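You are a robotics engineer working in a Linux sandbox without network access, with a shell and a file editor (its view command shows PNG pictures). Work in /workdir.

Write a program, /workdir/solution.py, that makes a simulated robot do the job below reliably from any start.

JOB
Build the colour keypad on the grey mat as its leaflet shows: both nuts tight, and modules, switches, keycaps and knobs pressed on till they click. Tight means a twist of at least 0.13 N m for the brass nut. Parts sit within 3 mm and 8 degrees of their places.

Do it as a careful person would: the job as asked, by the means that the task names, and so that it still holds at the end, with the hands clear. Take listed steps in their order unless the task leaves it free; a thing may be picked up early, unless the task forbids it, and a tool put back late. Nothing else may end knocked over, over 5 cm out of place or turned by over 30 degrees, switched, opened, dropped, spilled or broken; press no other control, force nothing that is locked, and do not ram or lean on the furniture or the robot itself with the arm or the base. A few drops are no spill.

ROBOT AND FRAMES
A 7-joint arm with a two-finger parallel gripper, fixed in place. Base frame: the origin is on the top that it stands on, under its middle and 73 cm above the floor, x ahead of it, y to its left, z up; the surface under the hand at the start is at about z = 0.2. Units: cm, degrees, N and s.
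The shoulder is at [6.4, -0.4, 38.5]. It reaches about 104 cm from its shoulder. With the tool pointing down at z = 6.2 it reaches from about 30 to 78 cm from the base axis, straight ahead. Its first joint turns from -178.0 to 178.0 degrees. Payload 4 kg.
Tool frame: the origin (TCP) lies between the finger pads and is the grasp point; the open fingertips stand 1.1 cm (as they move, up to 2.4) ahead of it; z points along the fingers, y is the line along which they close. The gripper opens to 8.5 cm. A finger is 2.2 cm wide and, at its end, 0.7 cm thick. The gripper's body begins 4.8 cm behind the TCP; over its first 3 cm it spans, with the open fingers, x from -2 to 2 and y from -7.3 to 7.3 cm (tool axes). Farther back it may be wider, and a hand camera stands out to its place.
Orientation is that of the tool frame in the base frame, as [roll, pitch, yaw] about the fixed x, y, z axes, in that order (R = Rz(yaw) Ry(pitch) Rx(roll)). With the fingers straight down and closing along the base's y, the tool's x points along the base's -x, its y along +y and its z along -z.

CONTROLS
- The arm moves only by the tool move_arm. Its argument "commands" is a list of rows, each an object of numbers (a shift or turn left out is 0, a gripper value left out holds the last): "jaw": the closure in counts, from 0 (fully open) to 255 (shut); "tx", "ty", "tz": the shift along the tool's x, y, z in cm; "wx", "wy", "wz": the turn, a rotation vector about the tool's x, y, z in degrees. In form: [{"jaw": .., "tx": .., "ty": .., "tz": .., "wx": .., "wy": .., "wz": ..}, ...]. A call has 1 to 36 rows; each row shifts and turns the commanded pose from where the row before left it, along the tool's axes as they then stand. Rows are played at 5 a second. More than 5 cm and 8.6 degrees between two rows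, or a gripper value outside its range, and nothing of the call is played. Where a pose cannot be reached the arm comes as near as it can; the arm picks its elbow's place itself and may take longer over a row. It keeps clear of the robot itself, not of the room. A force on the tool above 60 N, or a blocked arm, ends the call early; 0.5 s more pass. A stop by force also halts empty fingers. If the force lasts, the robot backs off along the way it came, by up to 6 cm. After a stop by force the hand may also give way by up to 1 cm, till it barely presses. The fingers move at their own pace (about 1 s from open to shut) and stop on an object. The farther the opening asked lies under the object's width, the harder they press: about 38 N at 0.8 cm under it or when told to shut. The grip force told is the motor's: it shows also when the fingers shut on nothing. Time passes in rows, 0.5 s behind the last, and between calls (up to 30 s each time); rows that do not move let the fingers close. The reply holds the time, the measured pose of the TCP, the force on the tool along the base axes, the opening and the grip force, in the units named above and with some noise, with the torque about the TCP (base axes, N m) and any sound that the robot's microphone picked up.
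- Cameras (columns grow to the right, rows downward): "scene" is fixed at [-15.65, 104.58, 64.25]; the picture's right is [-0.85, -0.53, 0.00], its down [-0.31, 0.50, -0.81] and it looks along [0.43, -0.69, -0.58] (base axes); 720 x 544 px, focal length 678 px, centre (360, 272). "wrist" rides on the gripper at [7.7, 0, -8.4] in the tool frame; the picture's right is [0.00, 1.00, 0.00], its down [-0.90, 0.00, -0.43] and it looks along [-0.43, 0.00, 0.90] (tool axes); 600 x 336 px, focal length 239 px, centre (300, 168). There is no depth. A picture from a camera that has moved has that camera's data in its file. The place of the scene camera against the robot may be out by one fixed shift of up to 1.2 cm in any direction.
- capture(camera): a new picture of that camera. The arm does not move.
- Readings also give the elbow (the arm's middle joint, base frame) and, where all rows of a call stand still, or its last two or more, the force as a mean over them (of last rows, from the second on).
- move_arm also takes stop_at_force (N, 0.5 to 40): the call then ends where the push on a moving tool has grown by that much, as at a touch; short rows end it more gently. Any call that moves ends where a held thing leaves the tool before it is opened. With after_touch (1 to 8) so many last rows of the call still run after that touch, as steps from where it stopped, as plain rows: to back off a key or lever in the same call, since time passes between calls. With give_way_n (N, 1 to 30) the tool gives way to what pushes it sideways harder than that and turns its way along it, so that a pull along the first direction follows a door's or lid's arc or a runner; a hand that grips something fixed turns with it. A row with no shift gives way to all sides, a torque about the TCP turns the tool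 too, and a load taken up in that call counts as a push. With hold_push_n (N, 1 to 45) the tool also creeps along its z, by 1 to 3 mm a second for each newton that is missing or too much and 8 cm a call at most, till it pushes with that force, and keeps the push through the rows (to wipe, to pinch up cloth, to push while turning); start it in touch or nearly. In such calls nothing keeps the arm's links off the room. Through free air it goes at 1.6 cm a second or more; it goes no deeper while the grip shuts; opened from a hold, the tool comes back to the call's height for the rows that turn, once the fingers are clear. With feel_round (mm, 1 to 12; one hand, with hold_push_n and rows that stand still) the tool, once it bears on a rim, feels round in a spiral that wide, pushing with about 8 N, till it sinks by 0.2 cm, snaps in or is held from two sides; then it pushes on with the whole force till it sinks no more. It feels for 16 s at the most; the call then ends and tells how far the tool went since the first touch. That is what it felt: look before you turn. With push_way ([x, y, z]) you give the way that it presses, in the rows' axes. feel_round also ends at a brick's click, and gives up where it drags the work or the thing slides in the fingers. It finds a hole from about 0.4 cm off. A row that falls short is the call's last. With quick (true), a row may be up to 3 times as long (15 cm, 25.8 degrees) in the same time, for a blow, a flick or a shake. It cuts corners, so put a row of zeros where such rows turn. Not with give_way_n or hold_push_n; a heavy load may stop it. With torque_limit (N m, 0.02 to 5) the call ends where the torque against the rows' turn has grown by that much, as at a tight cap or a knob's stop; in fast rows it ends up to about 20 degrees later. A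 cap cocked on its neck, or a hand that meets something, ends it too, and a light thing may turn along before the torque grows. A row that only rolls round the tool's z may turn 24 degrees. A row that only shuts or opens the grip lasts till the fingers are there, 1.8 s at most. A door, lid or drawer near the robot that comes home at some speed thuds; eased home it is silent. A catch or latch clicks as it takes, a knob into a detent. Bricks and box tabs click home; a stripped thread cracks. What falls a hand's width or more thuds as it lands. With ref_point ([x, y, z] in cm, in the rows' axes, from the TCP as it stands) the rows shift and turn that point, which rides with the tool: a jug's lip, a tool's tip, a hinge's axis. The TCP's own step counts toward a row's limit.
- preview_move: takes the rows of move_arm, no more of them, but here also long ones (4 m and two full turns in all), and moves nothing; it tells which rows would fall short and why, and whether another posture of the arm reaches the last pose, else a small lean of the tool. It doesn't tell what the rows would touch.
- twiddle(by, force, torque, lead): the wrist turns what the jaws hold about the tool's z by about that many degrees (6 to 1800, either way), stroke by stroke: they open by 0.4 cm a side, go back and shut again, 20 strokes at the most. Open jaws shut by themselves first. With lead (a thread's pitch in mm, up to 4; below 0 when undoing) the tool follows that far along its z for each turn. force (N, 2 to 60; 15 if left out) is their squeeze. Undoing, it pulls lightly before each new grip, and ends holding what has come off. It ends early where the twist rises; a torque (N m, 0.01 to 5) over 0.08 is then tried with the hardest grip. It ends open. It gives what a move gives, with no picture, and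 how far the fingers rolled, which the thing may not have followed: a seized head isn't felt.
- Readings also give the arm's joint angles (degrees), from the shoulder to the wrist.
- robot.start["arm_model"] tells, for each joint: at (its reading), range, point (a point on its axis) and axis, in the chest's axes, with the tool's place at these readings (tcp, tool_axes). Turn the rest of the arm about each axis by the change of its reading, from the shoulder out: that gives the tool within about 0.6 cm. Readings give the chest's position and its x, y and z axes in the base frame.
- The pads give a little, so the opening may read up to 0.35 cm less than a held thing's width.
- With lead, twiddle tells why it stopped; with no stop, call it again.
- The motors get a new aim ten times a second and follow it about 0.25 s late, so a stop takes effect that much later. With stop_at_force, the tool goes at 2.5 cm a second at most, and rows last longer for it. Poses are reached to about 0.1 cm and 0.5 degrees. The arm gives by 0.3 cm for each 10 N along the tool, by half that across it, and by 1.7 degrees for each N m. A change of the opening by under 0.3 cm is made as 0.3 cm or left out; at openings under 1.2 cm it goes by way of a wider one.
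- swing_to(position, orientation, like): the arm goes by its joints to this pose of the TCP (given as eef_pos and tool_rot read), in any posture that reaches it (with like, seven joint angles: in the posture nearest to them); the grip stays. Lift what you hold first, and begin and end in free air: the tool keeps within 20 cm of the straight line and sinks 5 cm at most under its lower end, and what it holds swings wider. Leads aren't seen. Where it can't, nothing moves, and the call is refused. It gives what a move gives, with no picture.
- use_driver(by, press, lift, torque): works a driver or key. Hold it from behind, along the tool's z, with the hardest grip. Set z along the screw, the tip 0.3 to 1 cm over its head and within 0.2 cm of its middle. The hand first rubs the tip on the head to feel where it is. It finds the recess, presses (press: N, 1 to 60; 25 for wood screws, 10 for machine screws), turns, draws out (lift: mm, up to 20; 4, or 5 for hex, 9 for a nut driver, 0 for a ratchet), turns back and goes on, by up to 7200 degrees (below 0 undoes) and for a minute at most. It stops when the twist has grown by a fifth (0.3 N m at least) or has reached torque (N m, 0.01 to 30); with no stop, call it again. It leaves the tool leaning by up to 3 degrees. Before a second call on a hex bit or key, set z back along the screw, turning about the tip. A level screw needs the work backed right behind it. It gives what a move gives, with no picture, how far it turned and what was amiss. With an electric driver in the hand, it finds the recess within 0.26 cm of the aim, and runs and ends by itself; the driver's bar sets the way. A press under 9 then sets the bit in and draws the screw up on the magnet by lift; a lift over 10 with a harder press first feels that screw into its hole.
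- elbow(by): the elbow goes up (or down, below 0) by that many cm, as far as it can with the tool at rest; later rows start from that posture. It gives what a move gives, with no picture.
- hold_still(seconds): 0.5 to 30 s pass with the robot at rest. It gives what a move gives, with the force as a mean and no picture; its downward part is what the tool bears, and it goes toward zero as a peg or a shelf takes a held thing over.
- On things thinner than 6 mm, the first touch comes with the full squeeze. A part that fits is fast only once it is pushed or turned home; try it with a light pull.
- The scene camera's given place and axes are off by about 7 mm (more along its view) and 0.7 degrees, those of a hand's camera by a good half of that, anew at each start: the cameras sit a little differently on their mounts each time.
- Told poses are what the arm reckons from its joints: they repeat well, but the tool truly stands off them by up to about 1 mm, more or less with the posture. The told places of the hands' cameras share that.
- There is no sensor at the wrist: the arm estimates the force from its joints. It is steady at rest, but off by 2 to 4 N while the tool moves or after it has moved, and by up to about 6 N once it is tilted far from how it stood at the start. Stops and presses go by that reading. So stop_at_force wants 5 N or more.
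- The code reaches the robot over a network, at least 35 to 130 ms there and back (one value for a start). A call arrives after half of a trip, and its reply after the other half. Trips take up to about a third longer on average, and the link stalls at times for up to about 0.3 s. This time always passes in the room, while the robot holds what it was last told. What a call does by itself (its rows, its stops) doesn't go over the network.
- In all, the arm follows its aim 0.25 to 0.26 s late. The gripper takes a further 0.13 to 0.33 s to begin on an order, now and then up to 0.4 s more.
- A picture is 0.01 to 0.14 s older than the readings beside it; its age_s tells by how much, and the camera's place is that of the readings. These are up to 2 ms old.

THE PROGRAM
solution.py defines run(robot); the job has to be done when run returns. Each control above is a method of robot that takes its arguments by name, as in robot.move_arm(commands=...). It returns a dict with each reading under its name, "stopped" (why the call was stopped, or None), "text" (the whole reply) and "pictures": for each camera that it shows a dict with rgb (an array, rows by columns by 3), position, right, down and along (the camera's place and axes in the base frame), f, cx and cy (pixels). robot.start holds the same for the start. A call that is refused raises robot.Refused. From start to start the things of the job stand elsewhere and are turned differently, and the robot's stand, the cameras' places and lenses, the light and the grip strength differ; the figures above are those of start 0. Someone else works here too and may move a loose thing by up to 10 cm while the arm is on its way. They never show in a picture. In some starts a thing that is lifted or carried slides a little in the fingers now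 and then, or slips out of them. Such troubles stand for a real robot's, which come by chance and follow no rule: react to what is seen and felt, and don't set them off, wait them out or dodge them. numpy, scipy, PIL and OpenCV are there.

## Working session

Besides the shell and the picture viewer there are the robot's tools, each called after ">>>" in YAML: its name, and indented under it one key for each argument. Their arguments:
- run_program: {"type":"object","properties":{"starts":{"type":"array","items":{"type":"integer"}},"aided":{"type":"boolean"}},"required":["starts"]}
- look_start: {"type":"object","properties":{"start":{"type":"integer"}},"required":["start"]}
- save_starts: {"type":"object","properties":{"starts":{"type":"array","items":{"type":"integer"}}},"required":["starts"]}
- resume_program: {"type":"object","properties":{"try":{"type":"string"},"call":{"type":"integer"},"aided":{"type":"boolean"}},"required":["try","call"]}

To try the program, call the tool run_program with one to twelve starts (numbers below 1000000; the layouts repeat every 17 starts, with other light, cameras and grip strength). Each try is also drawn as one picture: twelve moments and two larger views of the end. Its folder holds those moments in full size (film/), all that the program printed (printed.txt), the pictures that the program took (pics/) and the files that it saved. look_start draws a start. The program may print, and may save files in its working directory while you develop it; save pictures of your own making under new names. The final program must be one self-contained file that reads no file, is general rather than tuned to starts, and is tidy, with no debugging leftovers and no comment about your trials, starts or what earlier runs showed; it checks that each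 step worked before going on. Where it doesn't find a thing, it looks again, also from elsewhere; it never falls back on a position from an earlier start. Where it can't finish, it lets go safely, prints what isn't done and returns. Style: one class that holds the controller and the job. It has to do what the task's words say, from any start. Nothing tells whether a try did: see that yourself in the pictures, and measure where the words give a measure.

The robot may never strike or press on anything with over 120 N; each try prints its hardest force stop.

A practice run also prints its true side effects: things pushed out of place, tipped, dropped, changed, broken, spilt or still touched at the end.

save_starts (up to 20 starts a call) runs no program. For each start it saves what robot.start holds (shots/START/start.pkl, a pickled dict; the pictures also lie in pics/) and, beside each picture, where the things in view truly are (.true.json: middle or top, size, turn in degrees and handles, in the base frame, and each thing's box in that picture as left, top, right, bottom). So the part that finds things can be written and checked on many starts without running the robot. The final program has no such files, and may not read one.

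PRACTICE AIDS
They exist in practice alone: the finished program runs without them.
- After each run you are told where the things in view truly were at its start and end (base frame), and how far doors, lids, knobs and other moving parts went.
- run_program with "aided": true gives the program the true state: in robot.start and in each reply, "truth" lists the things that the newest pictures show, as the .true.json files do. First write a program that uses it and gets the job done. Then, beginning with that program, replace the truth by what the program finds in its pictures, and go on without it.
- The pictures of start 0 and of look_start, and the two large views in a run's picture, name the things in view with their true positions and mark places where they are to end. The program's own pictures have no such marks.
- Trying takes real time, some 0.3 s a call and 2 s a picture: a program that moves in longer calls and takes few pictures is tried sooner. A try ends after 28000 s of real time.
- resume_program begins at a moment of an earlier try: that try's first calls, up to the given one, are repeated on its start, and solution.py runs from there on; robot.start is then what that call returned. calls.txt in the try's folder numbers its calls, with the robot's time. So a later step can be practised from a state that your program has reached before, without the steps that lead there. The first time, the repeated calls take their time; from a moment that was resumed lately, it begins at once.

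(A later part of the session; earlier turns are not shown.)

>>> run_program:
  starts: [7,4,18,19,27,30,31,23]
  aided: true

```text
start 7: the program ran to its end; ended at 681 s after 404 calls; force stops 0; side effects: none; picture: runs/019_start7/film.png
truly, at the start (base frame, cm): keypad base middle [20.7, 42.2, 1.9], turned -91.0 degrees; keypad board middle [32.8, 38.7, 2.4], turned -90.0 degrees; switch plate middle [41.4, 43.0, 1.4], turned -90.0 degrees; brass nut middle [24.8, 61.4, 0.9], turned 119.0 degrees; brass nut middle [40.6, 59.9, 0.9], turned 165.0 degrees; radio module middle [20.2, 70.9, 0.8], turned 116.0 degrees; screen module middle [15.6, 62.5, 0.9], turned -32.0 degrees; key switch middle [30.8, 57.3, 1.1], turned -173.0 degrees; key switch middle [36.0, 66.0, 1.1], turned -170.0 degrees; key switch middle [35.2, 70.4, 1.1], turned 147.0 degrees; key switch middle [27.1, 56.2, 1.1], turned 95.0 degrees; key switch middle [34.1, 62.1, 1.1], turned -8.0 degrees; key switch middle [29.4, 63.0, 1.1], turned -171.0 degrees; red keycap middle [39.0, 25.7, 0.8], turned -33.0 degrees; green keycap middle [39.3, 21.2, 0.8], turned -109.0 degrees; blue keycap middle [21.4, 25.8, 0.8], turned 179.0 degrees
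truly, at the end (base frame, cm): keypad base middle [20.7, 42.2, 1.9], turned -91.0 degrees; keypad board middle [20.7, 42.1, 3.0], turned -92.0 degrees; switch plate middle [20.6, 42.1, 2.6], turned -92.0 degrees; brass nut middle [21.0, 53.0, 3.8], turned -47.0 degrees; brass nut middle [20.4, 31.4, 3.8], turned 15.0 degrees; radio module middle [20.9, 49.6, 3.0], turned -92.0 degrees; screen module middle [20.8, 46.2, 2.9], turned -91.0 degrees; key switch middle [22.1, 40.1, 3.1], turned 178.0 degrees; key switch middle [19.0, 40.2, 3.1], turned 178.0 degrees; key switch middle [19.1, 43.0, 3.1], turned 88.0 degrees; key switch middle [22.1, 37.3, 3.1], turned -2.0 degrees; key switch middle [22.2, 42.9, 3.1], turned 179.0 degrees; red keycap middle [22.2, 42.9, 4.1], turned -1.0 degrees; green keycap middle [22.1, 40.1, 4.1], turned -2.0 degrees; blue keycap middle [22.1, 37.3, 4.1], turned 179.0 degrees; yellow keycap middle [19.1, 43.0, 4.1], turned -92.0 degrees
done 21 slips []

start 4: the program ran to its end; ended at 703 s after 412 calls; force stops 0; side effects: none; picture: runs/019_start4/film.png
truly, at the start (base frame, cm): keypad base middle [45.3, 15.5, 1.9], turned -135.0 degrees; keypad board middle [53.9, 7.6, 2.4], turned -136.0 degrees; switch plate middle [59.7, 1.1, 1.4], turned -135.0 degrees; brass nut middle [62.4, 24.5, 0.9], turned 162.0 degrees; brass nut middle [45.1, 24.5, 0.8], turned 53.0 degrees; radio module middle [62.6, 32.5, 0.9], turned -10.0 degrees; screen module middle [74.8, 18.3, 0.9], turned -40.0 degrees; key switch middle [67.7, 19.5, 1.1], turned 75.0 degrees; key switch middle [59.5, 28.3, 1.1], turned 151.0 degrees; key switch middle [69.7, 24.1, 1.1], turned 129.0 degrees; key switch middle [52.8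, 29.3, 1.1], turned 143.0 degrees; key switch middle [72.9, 12.4, 1.1], turned -34.0 degrees; key switch middle [65.5, 16.4, 1.1], turned 115.0 degrees; red keycap middle [36.6, -2.6, 0.8], turned -67.0 degrees; green keycap middle [33.7, 0.3, 0.8], turned -166.0 degrees; blue keycap middle [38.1, -10.4, 0.8], turned -105.0 degrees
truly, at the end (base frame, cm): keypad base middle [45.3, 15.5, 1.9], turned -135.0 degrees; keypad board middle [45.3, 15.4, 3.0], turned -135.0 degrees; switch plate middle [45.3, 15.4, 2.6], turned -135.0 degrees; brass nut middle [53.0, 23.1, 3.8], turned 0.0 degrees; brass nut middle [37.7, 7.9, 3.8], turned -121.0 degrees; radio module middle [50.6, 20.7, 2.9], turned -135.0 degrees; screen module middle [48.2, 18.3, 2.9], turned 45.0 degrees; key switch middle [45.0, 12.9, 3.1], turned 135.0 degrees; key switch middle [44.8, 17.1, 3.1], turned 135.0 degrees; key switch middle [47.0, 14.9, 3.1], turned 135.0 degrees; key switch middle [42.8, 15.1, 3.1], turned 136.0 degrees; key switch middle [40.8, 13.1, 3.1], turned 45.0 degrees; key switch middle [43.0, 10.9, 3.1], turned 135.0 degrees; red keycap middle [47.0, 14.9, 4.1], turned -45.0 degrees; green keycap middle [45.0, 12.9, 4.1], turned -135.0 degrees; blue keycap middle [43.0, 10.9, 4.1], turned -45.0 degrees
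done 21 slips []

start 18: the program ran to its end; ended at 238 s after 151 calls; force stops 0; side effects: none; picture: runs/019_start18/film.png
truly, at the start (base frame, cm): keypad base middle [21.1, -47.0, 1.9], turned -90.0 degrees; keypad board middle [34.7, -52.6, 2.4], turned -87.0 degrees; switch plate middle [41.4, -47.0, 1.4], turned -90.0 degrees; brass nut middle [26.9, -26.0, 0.9], turned -35.0 degrees; brass nut middle [30.5, -32.1, 0.9], turned 99.0 degrees; radio module middle [40.4, -26.0, 0.9], turned 146.0 degrees; screen module middle [34.9, -22.1, 0.9], turned -37.0 degrees; key switch middle [25.5, -31.7, 1.1], turned 2.0 degrees; key switch middle [27.6, -36.8, 1.1], turned -152.0 degrees; key switch middle [35.5, -35.1, 1.1], turned 33.0 degrees; key switch middle [42.3, -19.6, 1.1], turned 126.0 degrees; key switch middle [42.0, -31.3, 1.1], turned 5.0 degrees; key switch middle [14.6, -38.9, 1.0], turned 177.0 degrees; red keycap middle [42.9, -69.8, 0.8], turned 175.0 degrees; green keycap middle [32.4, -68.6, 0.8], turned -147.0 degrees; blue keycap middle [42.9, -63.2, 0.8], turned -59.0 degrees
truly, at the end (base frame, cm): keypad base middle [21.1, -47.0, 1.9], turned -90.0 degrees; keypad board middle [34.7, -52.6, 2.4], turned -87.0 degrees; switch plate middle [41.4, -47.0, 1.4], turned -90.0 degrees; brass nut middle [26.9, -26.0, 0.9], turned -35.0 degrees; brass nut middle [30.5, -32.1, 0.9], turned 99.0 degrees; radio module middle [40.4, -26.0, 0.9], turned 146.0 degrees; screen module middle [34.9, -22.1, 0.9], turned -37.0 degrees; key switch middle [25.5, -31.7, 1.1], turned 2.0 degrees; key switch middle [27.6, -36.8, 1.1], turned -152.0 degrees; key switch middle [35.5, -35.1, 1.1], turned 33.0 degrees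; key switch middle [42.3, -19.6, 1.1], turned 126.0 degrees; key switch middle [42.0, -31.3, 1.1], turned 5.0 degrees; key switch middle [14.6, -38.9, 1.0], turned 177.0 degrees; red keycap middle [42.9, -69.8, 0.8], turned 175.0 degrees; green keycap middle [32.4, -68.6, 0.8], turned -147.0 degrees; blue keycap middle [42.9, -63.2, 0.8], turned -59.0 degrees
Stopped: the base was not found. Not done: base, board, plate, nut, nut, radio, screen, switch, switch, switch, switch, switch, switch, red, green, blue, yellow, white, purple, knob, knob.
done 0 slips []

start 19: the program ran to its end; ended at 2309 s after 1288 calls; force stops 0; side effects: none; picture: runs/019_start19/film.png
truly, at the start (base frame, cm): keypad base middle [35.5, 19.1, 1.8], turned 98.0 degrees; keypad board middle [34.9, -11.8, 1.4], turned -116.0 degrees; switch plate middle [57.9, 5.6, 1.4], turned -135.0 degrees; brass nut middle [36.7, 37.9, 0.7], turned -88.0 degrees; brass nut middle [59.3, 18.5, 0.9], turned 146.0 degrees; radio module middle [57.3, 25.7, 0.9], turned -38.0 degrees; screen module middle [48.4, 28.4, 0.9], turned -84.0 degrees; key switch middle [67.0, 18.7, 1.1], turned 37.0 degrees; key switch middle [49.5, 12.1, 1.1], turned 167.0 degrees; key switch middle [58.7, 34.5, 1.1], turned 67.0 degrees; key switch middle [72.6, 19.1, 1.1], turned 83.0 degrees; key switch middle [52.0, 22.4, 1.1], turned -74.0 degrees; key switch middle [81.1, 15.6, 0.9], turned 49.0 degrees; red keycap middle [29.7, 5.7, 0.8], turned -38.0 degrees; green keycap middle [42.1, 4.4, 0.8], turned -12.0 degrees; blue keycap middle [19.4, 5.7, 0.7], turned 5.0 degrees
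truly, at the end (base frame, cm): keypad base middle [41.0, 20.5, 1.9], turned 45.0 degrees; keypad board middle [41.1, 20.4, 3.0], turned -135.0 degrees; switch plate middle [41.1, 20.5, 2.6], turned -135.0 degrees; brass nut middle [33.4, 12.9, 3.4], turned 178.0 degrees; brass nut middle [48.6, 28.1, 3.8], turned -13.0 degrees; radio module middle [46.4, 25.8, 2.9], turned -135.0 degrees; screen module middle [44.0, 23.4, 2.9], turned -135.0 degrees; key switch middle [38.8, 16.0, 3.1], turned 46.0 degrees; key switch middle [42.8, 19.9, 3.1], turned -135.0 degrees; key switch middle [38.6, 20.1, 3.1], turned 45.0 degrees; key switch middle [40.6, 22.1, 3.1], turned 135.0 degrees; key switch middle [40.8, 17.9, 3.1], turned -45.0 degrees; key switch middle [81.1, 15.6, 0.9], turned 49.0 degrees; red keycap middle [29.7, 5.7, 0.8], turned -38.0 degrees; green keycap middle [41.9, 4.5, 0.8], turned -10.0 degrees; blue keycap middle [19.4, 5.7, 0.7], turned 5.0 degrees
SKIP 12 switch the switch was not found
SKIP 13 red the arm was stopped on its way: stopped in row 21: the arm was blocked (hand on something outside); the commanded pose is now the measured one
SKIP 14 green the green could not be taken
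SKIP 15 blue the blue could not be taken
SKIP 16 yellow the yellow could not be taken
SKIP 17 white the white could not be taken
SKIP 18 purple the purple could not be taken
SKIP 19 knob the knob could not be taken
SKIP 20 knob the knob could not be taken
done 21 slips ['nut']

start 27: the program ran to its end; ended at 740 s after 418 calls; force stops 0; side effects: none; picture: runs/019_start27/film.png
truly, at the start (base frame, cm): keypad base middle [21.1, 43.0, 1.9], turned -90.0 degrees; keypad board middle [39.3, 18.1, 1.4], turned 102.0 degrees; switch plate middle [41.4, 43.0, 1.4], turned -90.0 degrees; brass nut middle [32.5, 44.7, 0.9], turned 122.0 degrees; brass nut middle [14.8, 65.6, 0.8], turned 50.0 degrees; radio module middle [20.2, 61.6, 0.9], turned 24.0 degrees; screen module middle [25.1, 61.4, 0.9], turned -26.0 degrees; key switch middle [35.4, 64.0, 1.1], turned 174.0 degrees; key switch middle [32.8, 59.4, 1.1], turned 64.0 degrees; key switch middle [21.5, 66.6, 1.1], turned 111.0 degrees; key switch middle [28.2, 68.2, 1.1], turned -37.0 degrees; key switch middle [38.3, 68.1, 1.1], turned -11.0 degrees; key switch middle [37.3, 57.7, 1.1], turned 79.0 degrees; red keycap middle [19.9, 16.8, 0.8], turned -136.0 degrees; green keycap middle [27.0, 47.6, 0.8], turned 93.0 degrees; blue keycap middle [33.1, 54.3, 0.8], turned 113.0 degrees
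truly, at the end (base frame, cm): keypad base middle [21.1, 43.1, 1.9], turned -90.0 degrees; keypad board middle [21.1, 43.0, 3.0], turned -90.0 degrees; switch plate middle [21.1, 43.0, 2.6], turned -90.0 degrees; brass nut middle [21.1, 53.9, 3.8], turned 4.0 degrees; brass nut middle [21.1, 32.3, 3.8], turned -135.0 degrees; radio module middle [21.1, 50.5, 2.9], turned -90.0 degrees; screen module middle [21.1, 47.1, 3.0], turned -90.0 degrees; key switch middle [19.6, 43.8, 3.1], turned -180.0 degrees; key switch middle [22.7, 43.8, 3.1], turned 90.0 degrees; key switch middle [22.7, 41.0, 3.1], turned 90.0 degrees; key switch middle [22.7, 38.2, 3.1], turned 0.0 degrees; key switch middle [19.6, 38.2, 3.1], turned 0.0 degrees; key switch middle [19.6, 41.0, 3.1], turned 90.0 degrees; red keycap middle [22.7, 43.8, 4.1], turned -90.0 degrees; green keycap middle [22.7, 41.0, 4.1], turned 180.0 degrees; blue keycap middle [22.7, 38.2, 4.1], turned -180.0 degrees
done 21 slips ['nut']

start 30: the program ran to its end; ended at 656 s after 371 calls; force stops 0; side effects: none; picture: runs/019_start30/film.png
truly, at the start (base frame, cm): keypad base middle [38.3, 8.4, 1.9], turned -135.0 degrees; keypad board middle [46.0, 0.6, 2.4], turned -135.0 degrees; switch plate middle [52.0, -5.8, 1.4], turned -138.0 degrees; brass nut middle [55.1, 17.2, 0.9], turned -109.0 degrees; brass nut middle [51.7, 21.7, 0.9], turned 62.0 degrees; radio module middle [57.3, 23.7, 0.9], turned 145.0 degrees; screen module middle [60.4, 9.1, 0.9], turned 5.0 degrees; key switch middle [70.8, 7.7, 1.1], turned 98.0 degrees; key switch middle [31.9, 11.0, 1.0], turned -18.0 degrees; key switch middle [48.3, 24.7, 1.1], turned -58.0 degrees; key switch middle [57.6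, 13.6, 1.1], turned 149.0 degrees; key switch middle [65.5, 11.5, 1.1], turned -177.0 degrees; key switch middle [66.1, 2.4, 1.1], turned -132.0 degrees; red keycap middle [21.5, -6.2, 0.8], turned -76.0 degrees; green keycap middle [34.4, -3.5, 0.8], turned -129.0 degrees; blue keycap middle [37.2, -12.6, 0.8], turned -6.0 degrees
truly, at the end (base frame, cm): keypad base middle [43.5, 10.9, 1.9], turned -135.0 degrees; keypad board middle [46.2, 0.4, 2.4], turned -141.0 degrees; switch plate middle [52.0, -5.8, 1.4], turned -138.0 degrees; brass nut middle [61.1, 18.7, 0.9], turned -98.0 degrees; brass nut middle [52.7, 27.1, 0.9], turned 75.0 degrees; radio module middle [57.3, 23.7, 0.9], turned 145.0 degrees; screen module middle [60.4, 9.1, 0.9], turned 5.0 degrees; key switch middle [70.8, 7.7, 1.1], turned 98.0 degrees; key switch middle [31.9, 11.0, 1.0], turned -18.0 degrees; key switch middle [48.3, 24.7, 1.1], turned -58.0 degrees; key switch middle [57.6, 13.6, 1.1], turned 149.0 degrees; key switch middle [65.5, 11.5, 1.1], turned -177.0 degrees; key switch middle [66.1, 2.4, 1.1], turned -132.0 degrees; red keycap middle [21.5, -6.2, 0.8], turned -76.0 degrees; green keycap middle [34.4, -3.5, 0.8], turned -129.0 degrees; blue keycap middle [37.2, -12.6, 0.8], turned -6.0 degrees
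Stopped: the arm was stopped on its way: stopped in row 19: the arm was blocked (arm near the robot's body); the commanded pose is now the measured one. Not done: board, plate, nut, nut, radio, screen, switch, switch, switch, switch, switch, switch, red, green, blue, yellow, white, purple, knob, knob.
done 1 slips ['board']

start 31: the program ran to its end; ended at 39 s after 20 calls; force stops 0; side effects: none; picture: runs/019_start31/film.png
truly, at the start (base frame, cm): keypad base middle [14.7, 36.0, 1.8], turned 174.0 degrees; keypad board middle [32.1, 38.0, 2.4], turned -90.0 degrees; switch plate middle [40.0, 38.1, 1.4], turned -92.0 degrees; brass nut middle [29.8, 52.7, 0.9], turned -118.0 degrees; brass nut middle [23.1, 56.4, 0.9], turned -114.0 degrees; radio module middle [19.0, 51.0, 0.9], turned -166.0 degrees; screen module middle [29.8, 60.2, 0.9], turned 78.0 degrees; key switch middle [26.7, 48.2, 1.1], turned -74.0 degrees; key switch middle [23.9, 52.4, 1.1], turned 18.0 degrees; key switch middle [36.4, 53.1, 1.1], turned -147.0 degrees; key switch middle [20.8, 61.8, 1.1], turned -112.0 degrees; key switch middle [17.4, 55.8, 1.1], turned 75.0 degrees; key switch middle [29.0, 64.8, 1.1], turned 53.0 degrees; red keycap middle [36.3, 18.0, 0.8], turned -48.0 degrees; green keycap middle [19.2, 19.7, 0.8], turned 158.0 degrees; blue keycap middle [38.0, 22.8, 0.8], turned -1.0 degrees
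truly, at the end (base frame, cm): keypad base middle [14.7, 36.0, 1.8], turned 174.0 degrees; keypad board middle [32.1, 38.0, 2.4], turned -90.0 degrees; switch plate middle [40.0, 38.1, 1.4], turned -92.0 degrees; brass nut middle [29.8, 52.7, 0.9], turned -118.0 degrees; brass nut middle [23.1, 56.4, 0.9], turned -114.0 degrees; radio module middle [19.0, 51.0, 0.9], turned -166.0 degrees; screen module middle [29.8, 60.2, 0.9], turned 78.0 degrees; key switch middle [26.7, 48.2, 1.1], turned -74.0 degrees; key switch middle [23.9, 52.4, 1.1], turned 18.0 degrees; key switch middle [36.4, 53.1, 1.1], turned -147.0 degrees; key switch middle [20.8, 61.8, 1.1], turned -112.0 degrees; key switch middle [17.4, 55.8, 1.1], turned 75.0 degrees; key switch middle [29.0, 64.8, 1.1], turned 53.0 degrees; red keycap middle [36.3, 18.0, 0.8], turned -48.0 degrees; green keycap middle [19.2, 19.7, 0.8], turned 158.0 degrees; blue keycap middle [38.0, 22.8, 0.8], turned -1.0 degrees
Stopped: the grey mat was not found. Not done: base, board, plate, nut, nut, radio, screen, switch, switch, switch, switch, switch, switch, red, green, blue, yellow, white, purple, knob, knob.
done 0 slips []

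start 23: the program ran to its end; ended at 700 s after 413 calls; force stops 0; side effects: none; picture: runs/019_start23/film.png
truly, at the start (base frame, cm): keypad base middle [45.5, 19.0, 1.9], turned 19.0 degrees; keypad board middle [56.0, 9.8, 2.4], turned -133.0 degrees; switch plate middle [59.7, 1.1, 1.4], turned -135.0 degrees; brass nut middle [71.5, 29.1, 0.8], turned -10.0 degrees; brass nut middle [61.3, 30.8, 0.9], turned -161.0 degrees; radio module middle [64.5, 24.7, 0.9], turned -171.0 degrees; screen module middle [60.3, 36.1, 0.9], turned 151.0 degrees; key switch middle [58.4, 28.0, 1.1], turned 42.0 degrees; key switch middle [55.3, 31.8, 1.1], turned 23.0 degrees; key switch middle [68.4, 13.0, 1.1], turned -150.0 degrees; key switch middle [80.3, 17.4, 1.1], turned 28.0 degrees; key switch middle [77.2, 19.4, 1.1], turned -122.0 degrees; key switch middle [75.6, 14.0, 1.1], turned 41.0 degrees; red keycap middle [34.3, -2.7, 0.8], turned -30.0 degrees; green keycap middle [45.1, -4.1, 0.8], turned 19.0 degrees; blue keycap middle [30.5, -4.8, 0.8], turned 170.0 degrees
truly, at the end (base frame, cm): keypad base middle [45.2, 17.5, 1.9], turned 45.0 degrees; keypad board middle [45.2, 17.4, 3.0], turned -135.0 degrees; switch plate middle [45.2, 17.4, 2.6], turned -135.0 degrees; brass nut middle [52.9, 25.1, 3.8], turned -149.0 degrees; brass nut middle [37.6, 9.8, 3.8], turned 30.0 degrees; radio module middle [50.5, 22.7, 2.9], turned -135.0 degrees; screen module middle [48.1, 20.3, 3.0], turned -135.0 degrees; key switch middle [44.9, 14.9, 3.1], turned 45.0 degrees; key switch middle [46.9, 16.9, 3.1], turned 45.0 degrees; key switch middle [44.7, 19.1, 3.1], turned -135.0 degrees; key switch middle [42.7, 17.1, 3.1],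 turned 45.0 degrees; key switch middle [40.7, 15.1, 3.1], turned -45.0 degrees; key switch middle [42.9, 12.9, 3.1], turned 45.0 degrees; red keycap middle [46.9, 16.9, 4.1], turned 45.0 degrees; green keycap middle [44.9, 14.9, 4.1], turned 45.0 degrees; blue keycap middle [42.9, 12.9, 4.1], turned -135.0 degrees
done 21 slips []
```

```bash
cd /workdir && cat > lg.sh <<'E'
#!/bin/bash
# lg.sh RUN from to : compact log between call numbers
awk -v a="#$2" -v b="#$3" '$1==a{p=1} p{print} $1==b{exit}' /workdir/runs/$1/log.txt | sed -e 's/; the commanded pose is now the measured one//g' -e "s/{'stopped in[^}]*}//" -e 's/ r[0-9]*$//' -e 's/ Tz [-0-9.]*//' -e "s/stop_at_force/s/; s/hold_push_n/h/" | cut -c1-${4:-210}
E
chmod +x lg.sh; for s in 7 4 27 23; do echo "--- $s"; grep -E "TROUBLE|missed|search|pressed False|felt|lowered|laid|spot|set down" runs/019_start$s/log.txt | cut -c3-70 | tr '\n' ';'; echo; done
```

```text
--- 7
lowered 0.07;laid 0.64 (0.01,-0.03,-0.11 y0.2 t0.2);lowered 0.58;laid 0.77 (-0.04,0.00,0.02 y-0.2 t0.4);felt 0.28;set down radio (22.11,63.54,0.20 y120.0 t0.0);set down screen (18.11,61.55,0.20 y150.0 t0.0);set down switch (34.11,59.54,0.20 y90.0 t0.0);set down switch (34.11,59.54,0.20 y60.0 t0.0);set down purple (30.09,21.54,0.20 y0.0 t0.0);set down knob (26.09,25.54,0.20 y60.0 t0.0);
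--- 4
lowered 0.04;laid 0.60 (0.02,-0.02,-0.13 y0.0 t0.3);lowered 0.57;laid 0.79 (-0.04,0.02,0.03 y0.0 t0.4);felt 0.41;set down nut (51.27,11.48,0.20 y0.0 t0.0);felt 0.45;set down switch (55.53,29.87,0.20 y60.0 t0.0);missed yellow (37.60,16.78,-0.00 y26.4 t0.0) 0.76;set down yellow (48.44,8.66,0.20 y0.0 t0.0);set down white (38.53,-1.23,0.20 y-30.0 t0.0);set down knob (44.18,-18.21,0.20 y90.0 t0.0);
--- 27
lowered 0.06;laid 0.60 (-0.01,0.02,-0.12 y-0.3 t1.4);lowered 0.58;laid 0.64 (-0.03,0.03,0.07 y-0.1 t0.9);TROUBLE the nut slipped out of the fingers;felt 0.44;set down nut (28.10,56.39,0.20 y60.0 t0.0);pressed False 0.34;set down switch (36.10,58.40,0.20 y90.0 t0.0);set down red (24.12,26.39,0.20 y60.0 t0.0);set down yellow (30.12,22.39,0.20 y0.0 t0.0);set down knob (24.12,26.39,0.20 y60.0 t0.0);set down knob (24.12,26.39,0.20 y60.0 t0.0);
--- 23
spot (-2.00,-11.50,0.00 y0.0 t0.0) [];set down base (45.28,17.57,0.20 y45.0 t0.0);lowered 0.02;laid 0.59 (-0.01,-0.02,-0.09 y-0.2 t0.3);lowered 0.59;laid 0.66 (0.02,0.05,0.03 y0.1 t0.4);set down nut (68.26,20.04,0.20 y-120.0 t0.0);felt 0.30;set down switch (58.37,32.77,0.20 y30.0 t0.0);set down switch (69.67,15.80,0.20 y30.0 t0.0);set down switch (69.67,15.80,0.20 y60.0 t0.0);set down blue (41.39,-3.99,0.20 y0.0 t0.0);
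```

```bash
cd /workdir && echo ---31; ./lg.sh 019_start31 1 20 170; echo ---18; grep -vE "^#" runs/019_start18/log.txt | head; echo ---30; grep -vE "^#" runs/019_start30/log.txt | cut -c1-150 | head -70
```

```text
---31
#1 move27  [30.05, 37.41, 36.41] [-179.9, -11.9, -0.1] F [-1.1, 0.2, 0.3] w 8.53 0.1   j [71, 17, 9, 96, 9, 62, -67] t6.7
#2 capture 
#3 move26  [16.02, 6.49, 37.6] [-179.8, -15.5, -36.4] F [-0.1, 0.5, 0.0] w 8.53 0.1  {'out of reach, approached as far as the arm can': "row 9 (row 9: the arm would meet 
#4 capture 
#5 move36  [19.57, 18.57, 38.07] [-176.7, -27.7, 114.4] F [0.1, -0.7, 0.8] w 8.53 0.0   j [137, -60, 48, 127, 30, 73, 16] t18.1
#6 move36  [23.46, 31.41, 38.6] [175.1, -17.3, -78.5] F [0.4, 1.6, 1.3] w 8.53 0.2   j [24, 44, -81, 86, 37, 104, 176] t30.4
#7 move21  [23.78, 32.86, 38.55] [177.5, -16.1, -59.7] F [0.2, 0.0, 1.0] w 8.53 0.1  {'out of reach, approached as far as the arm can': 'row 6 (row 6: joint 6, 7 at its e
#8 capture 
#9 move11  [23.72, 32.98, 38.57] [177.5, -16.1, -59.8] F [0.1, 0.2, 1.0] w 8.53 0.1  {'out of reach, approached as far as the arm can': 'row 1 (row 1: joint 6, 7 at its e
#10 capture 
#11 move11  [23.74, 33.06, 38.47] [177.9, -15.8, -59.8] F [0.8, 0.2, -0.1] w 8.53 0.0  {'out of reach, approached as far as the arm can': 'row 1 (row 1: joint 6, 7 at its
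#12 capture 
#13 move11  [23.84, 33.08, 38.45] [177.8, -15.9, -59.8] F [0.0, 0.5, 0.5] w 8.53 0.1  {'out of reach, approached as far as the arm can': 'row 1 (row 1: joint 6, 7 at its 
#14 capture 
#15 move11  [23.81, 33.21, 38.33] [177.8, -15.9, -59.8] F [-0.2, 0.7, 0.4] w 8.53 0.1  {'out of reach, approached as far as the arm can': 'row 1 (row 1: joint 6, 7 at its
#16 capture 
#17 move36  [23.6, 33.43, 38.36] [178.5, -15.5, -59.0] F [0.2, -0.2, 0.8] w 8.53 0.0  {'out of reach, approached as far as the arm can': 'row 1 (row 1: joint 6, 7 at its 
#18 move11  [23.4, 32.66, 38.19] [178.6, -15.5, -57.2] F [1.3, 0.9, -0.2] w 8.53 0.0  {'out of reach, approached as far as the arm can': 'row 1 (row 1: joint 6, 7 at its 
#19 capture 
#20 move3  [23.31, 32.65, 38.57] [178.5, -15.5, -57.2] F [0.9, 1.6, -0.2] w 8.53 0.1  {'out of reach, approached as far as the arm can': 'row 1 (row 1: joint 6, 7 at its 
---18
> search base
> search base
> search base
---30
===== 0 base call 28
nut:5,6 radio:0 screen:1 switch:8,4,9,5,5,4 knob:3,6 red:10 green:5 blue:8 yellow:6 white:3 purple:3
> spot (-6.00,-8.00,0.00 y0.0 t0.0) ['nut', 'nut']
> grasp nut (51.68,21.66,0.20 y3.2 t0.0) 0.74 0.78 0 0 0.79
> set down nut (52.65,27.12,0.20 y30.0 t0.0)
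> spot (-6.00,-8.00,0.00 y0.0 t0.0) ['nut']
> grasp nut (55.14,17.20,0.20 y2.8 t0.0) 0.73 1.22 0 0 0.50
> set down nut (61.16,18.66,0.20 y30.0 t0.0)
> spot (-6.00,-8.00,0.00 y0.0 t0.0) []
> check base 0.75 (-0.03,-0.01,-0.00 y0.2 t0.0)
> grasp base (38.25,8.38,0.20 y45.2 t0.0) 0.00 1.00 0 0.00 1.18
> set down base (43.49,10.84,0.20 y45.1 t0.0)
> keypad 0.56 (0.07,0.03,0.00 y-0.4 t0.0)
> keypad 0.57 (-0.01,0.01,0.00 y-0.0 t0.0)
===== 1 board call 66
> check board 0.53 (0.04,0.02,-0.00 y-0.2 t0.0)
> grasp board (46.05,0.60,1.20 y-135.1 t0.0) 0.00 1.00 0 0.00 0.83
> TROUBLE the board slipped out of the fingers
> truth [([46.0, 0.5, 2.4], -135.0, 0, [1.2, 3.5])]
> search board
> check board 0.60 (-0.03,-0.09,-0.00 y-0.0 t0.0)
> grasp board (45.98,0.51,1.20 y-135.4 t0.0) 0.00 1.00 0 0.00 0.83
> missed board (45.98,0.51,1.20 y-135.4 t0.0) 0.00
> search board
> search board
> check board 0.58 (0.02,-0.00,-0.00 y0.3 t0.0)
> grasp board (46.14,0.50,1.20 y-140.4 t0.0) 0.00 1.00 0 0.00 0.83
> missed board (46.14,0.50,1.20 y-140.4 t0.0) 0.00
> search board
> check board 0.48 (-0.06,0.29,-0.00 y2.2 t0.0)
> grasp board (46.39,0.25,1.20 y-138.6 t0.0) 0.00 1.00 0 0.00 0.83
> missed board (46.39,0.25,1.20 y-138.6 t0.0) 0.00
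> search board
> check board 0.00 (-0.00,-0.00,0.00 y-0.0 t0.0)
> missed board (46.14,0.47,1.20 y-140.8 t0.0) 0.00
> search board
> search board
> check board 0.49 (0.11,0.05,0.00 y0.4 t0.0)
> grasp board (46.08,0.43,1.20 y-140.2 t0.0) 0.00 1.00 0 0.00 0.83
> missed board (46.08,0.43,1.20 y-140.2 t0.0) 0.00
> search board
> TROUBLE the arm was stopped on its way: stopped in row 19: the arm was blocked (arm near the robot's body); the commanded pose is now the measured o
```

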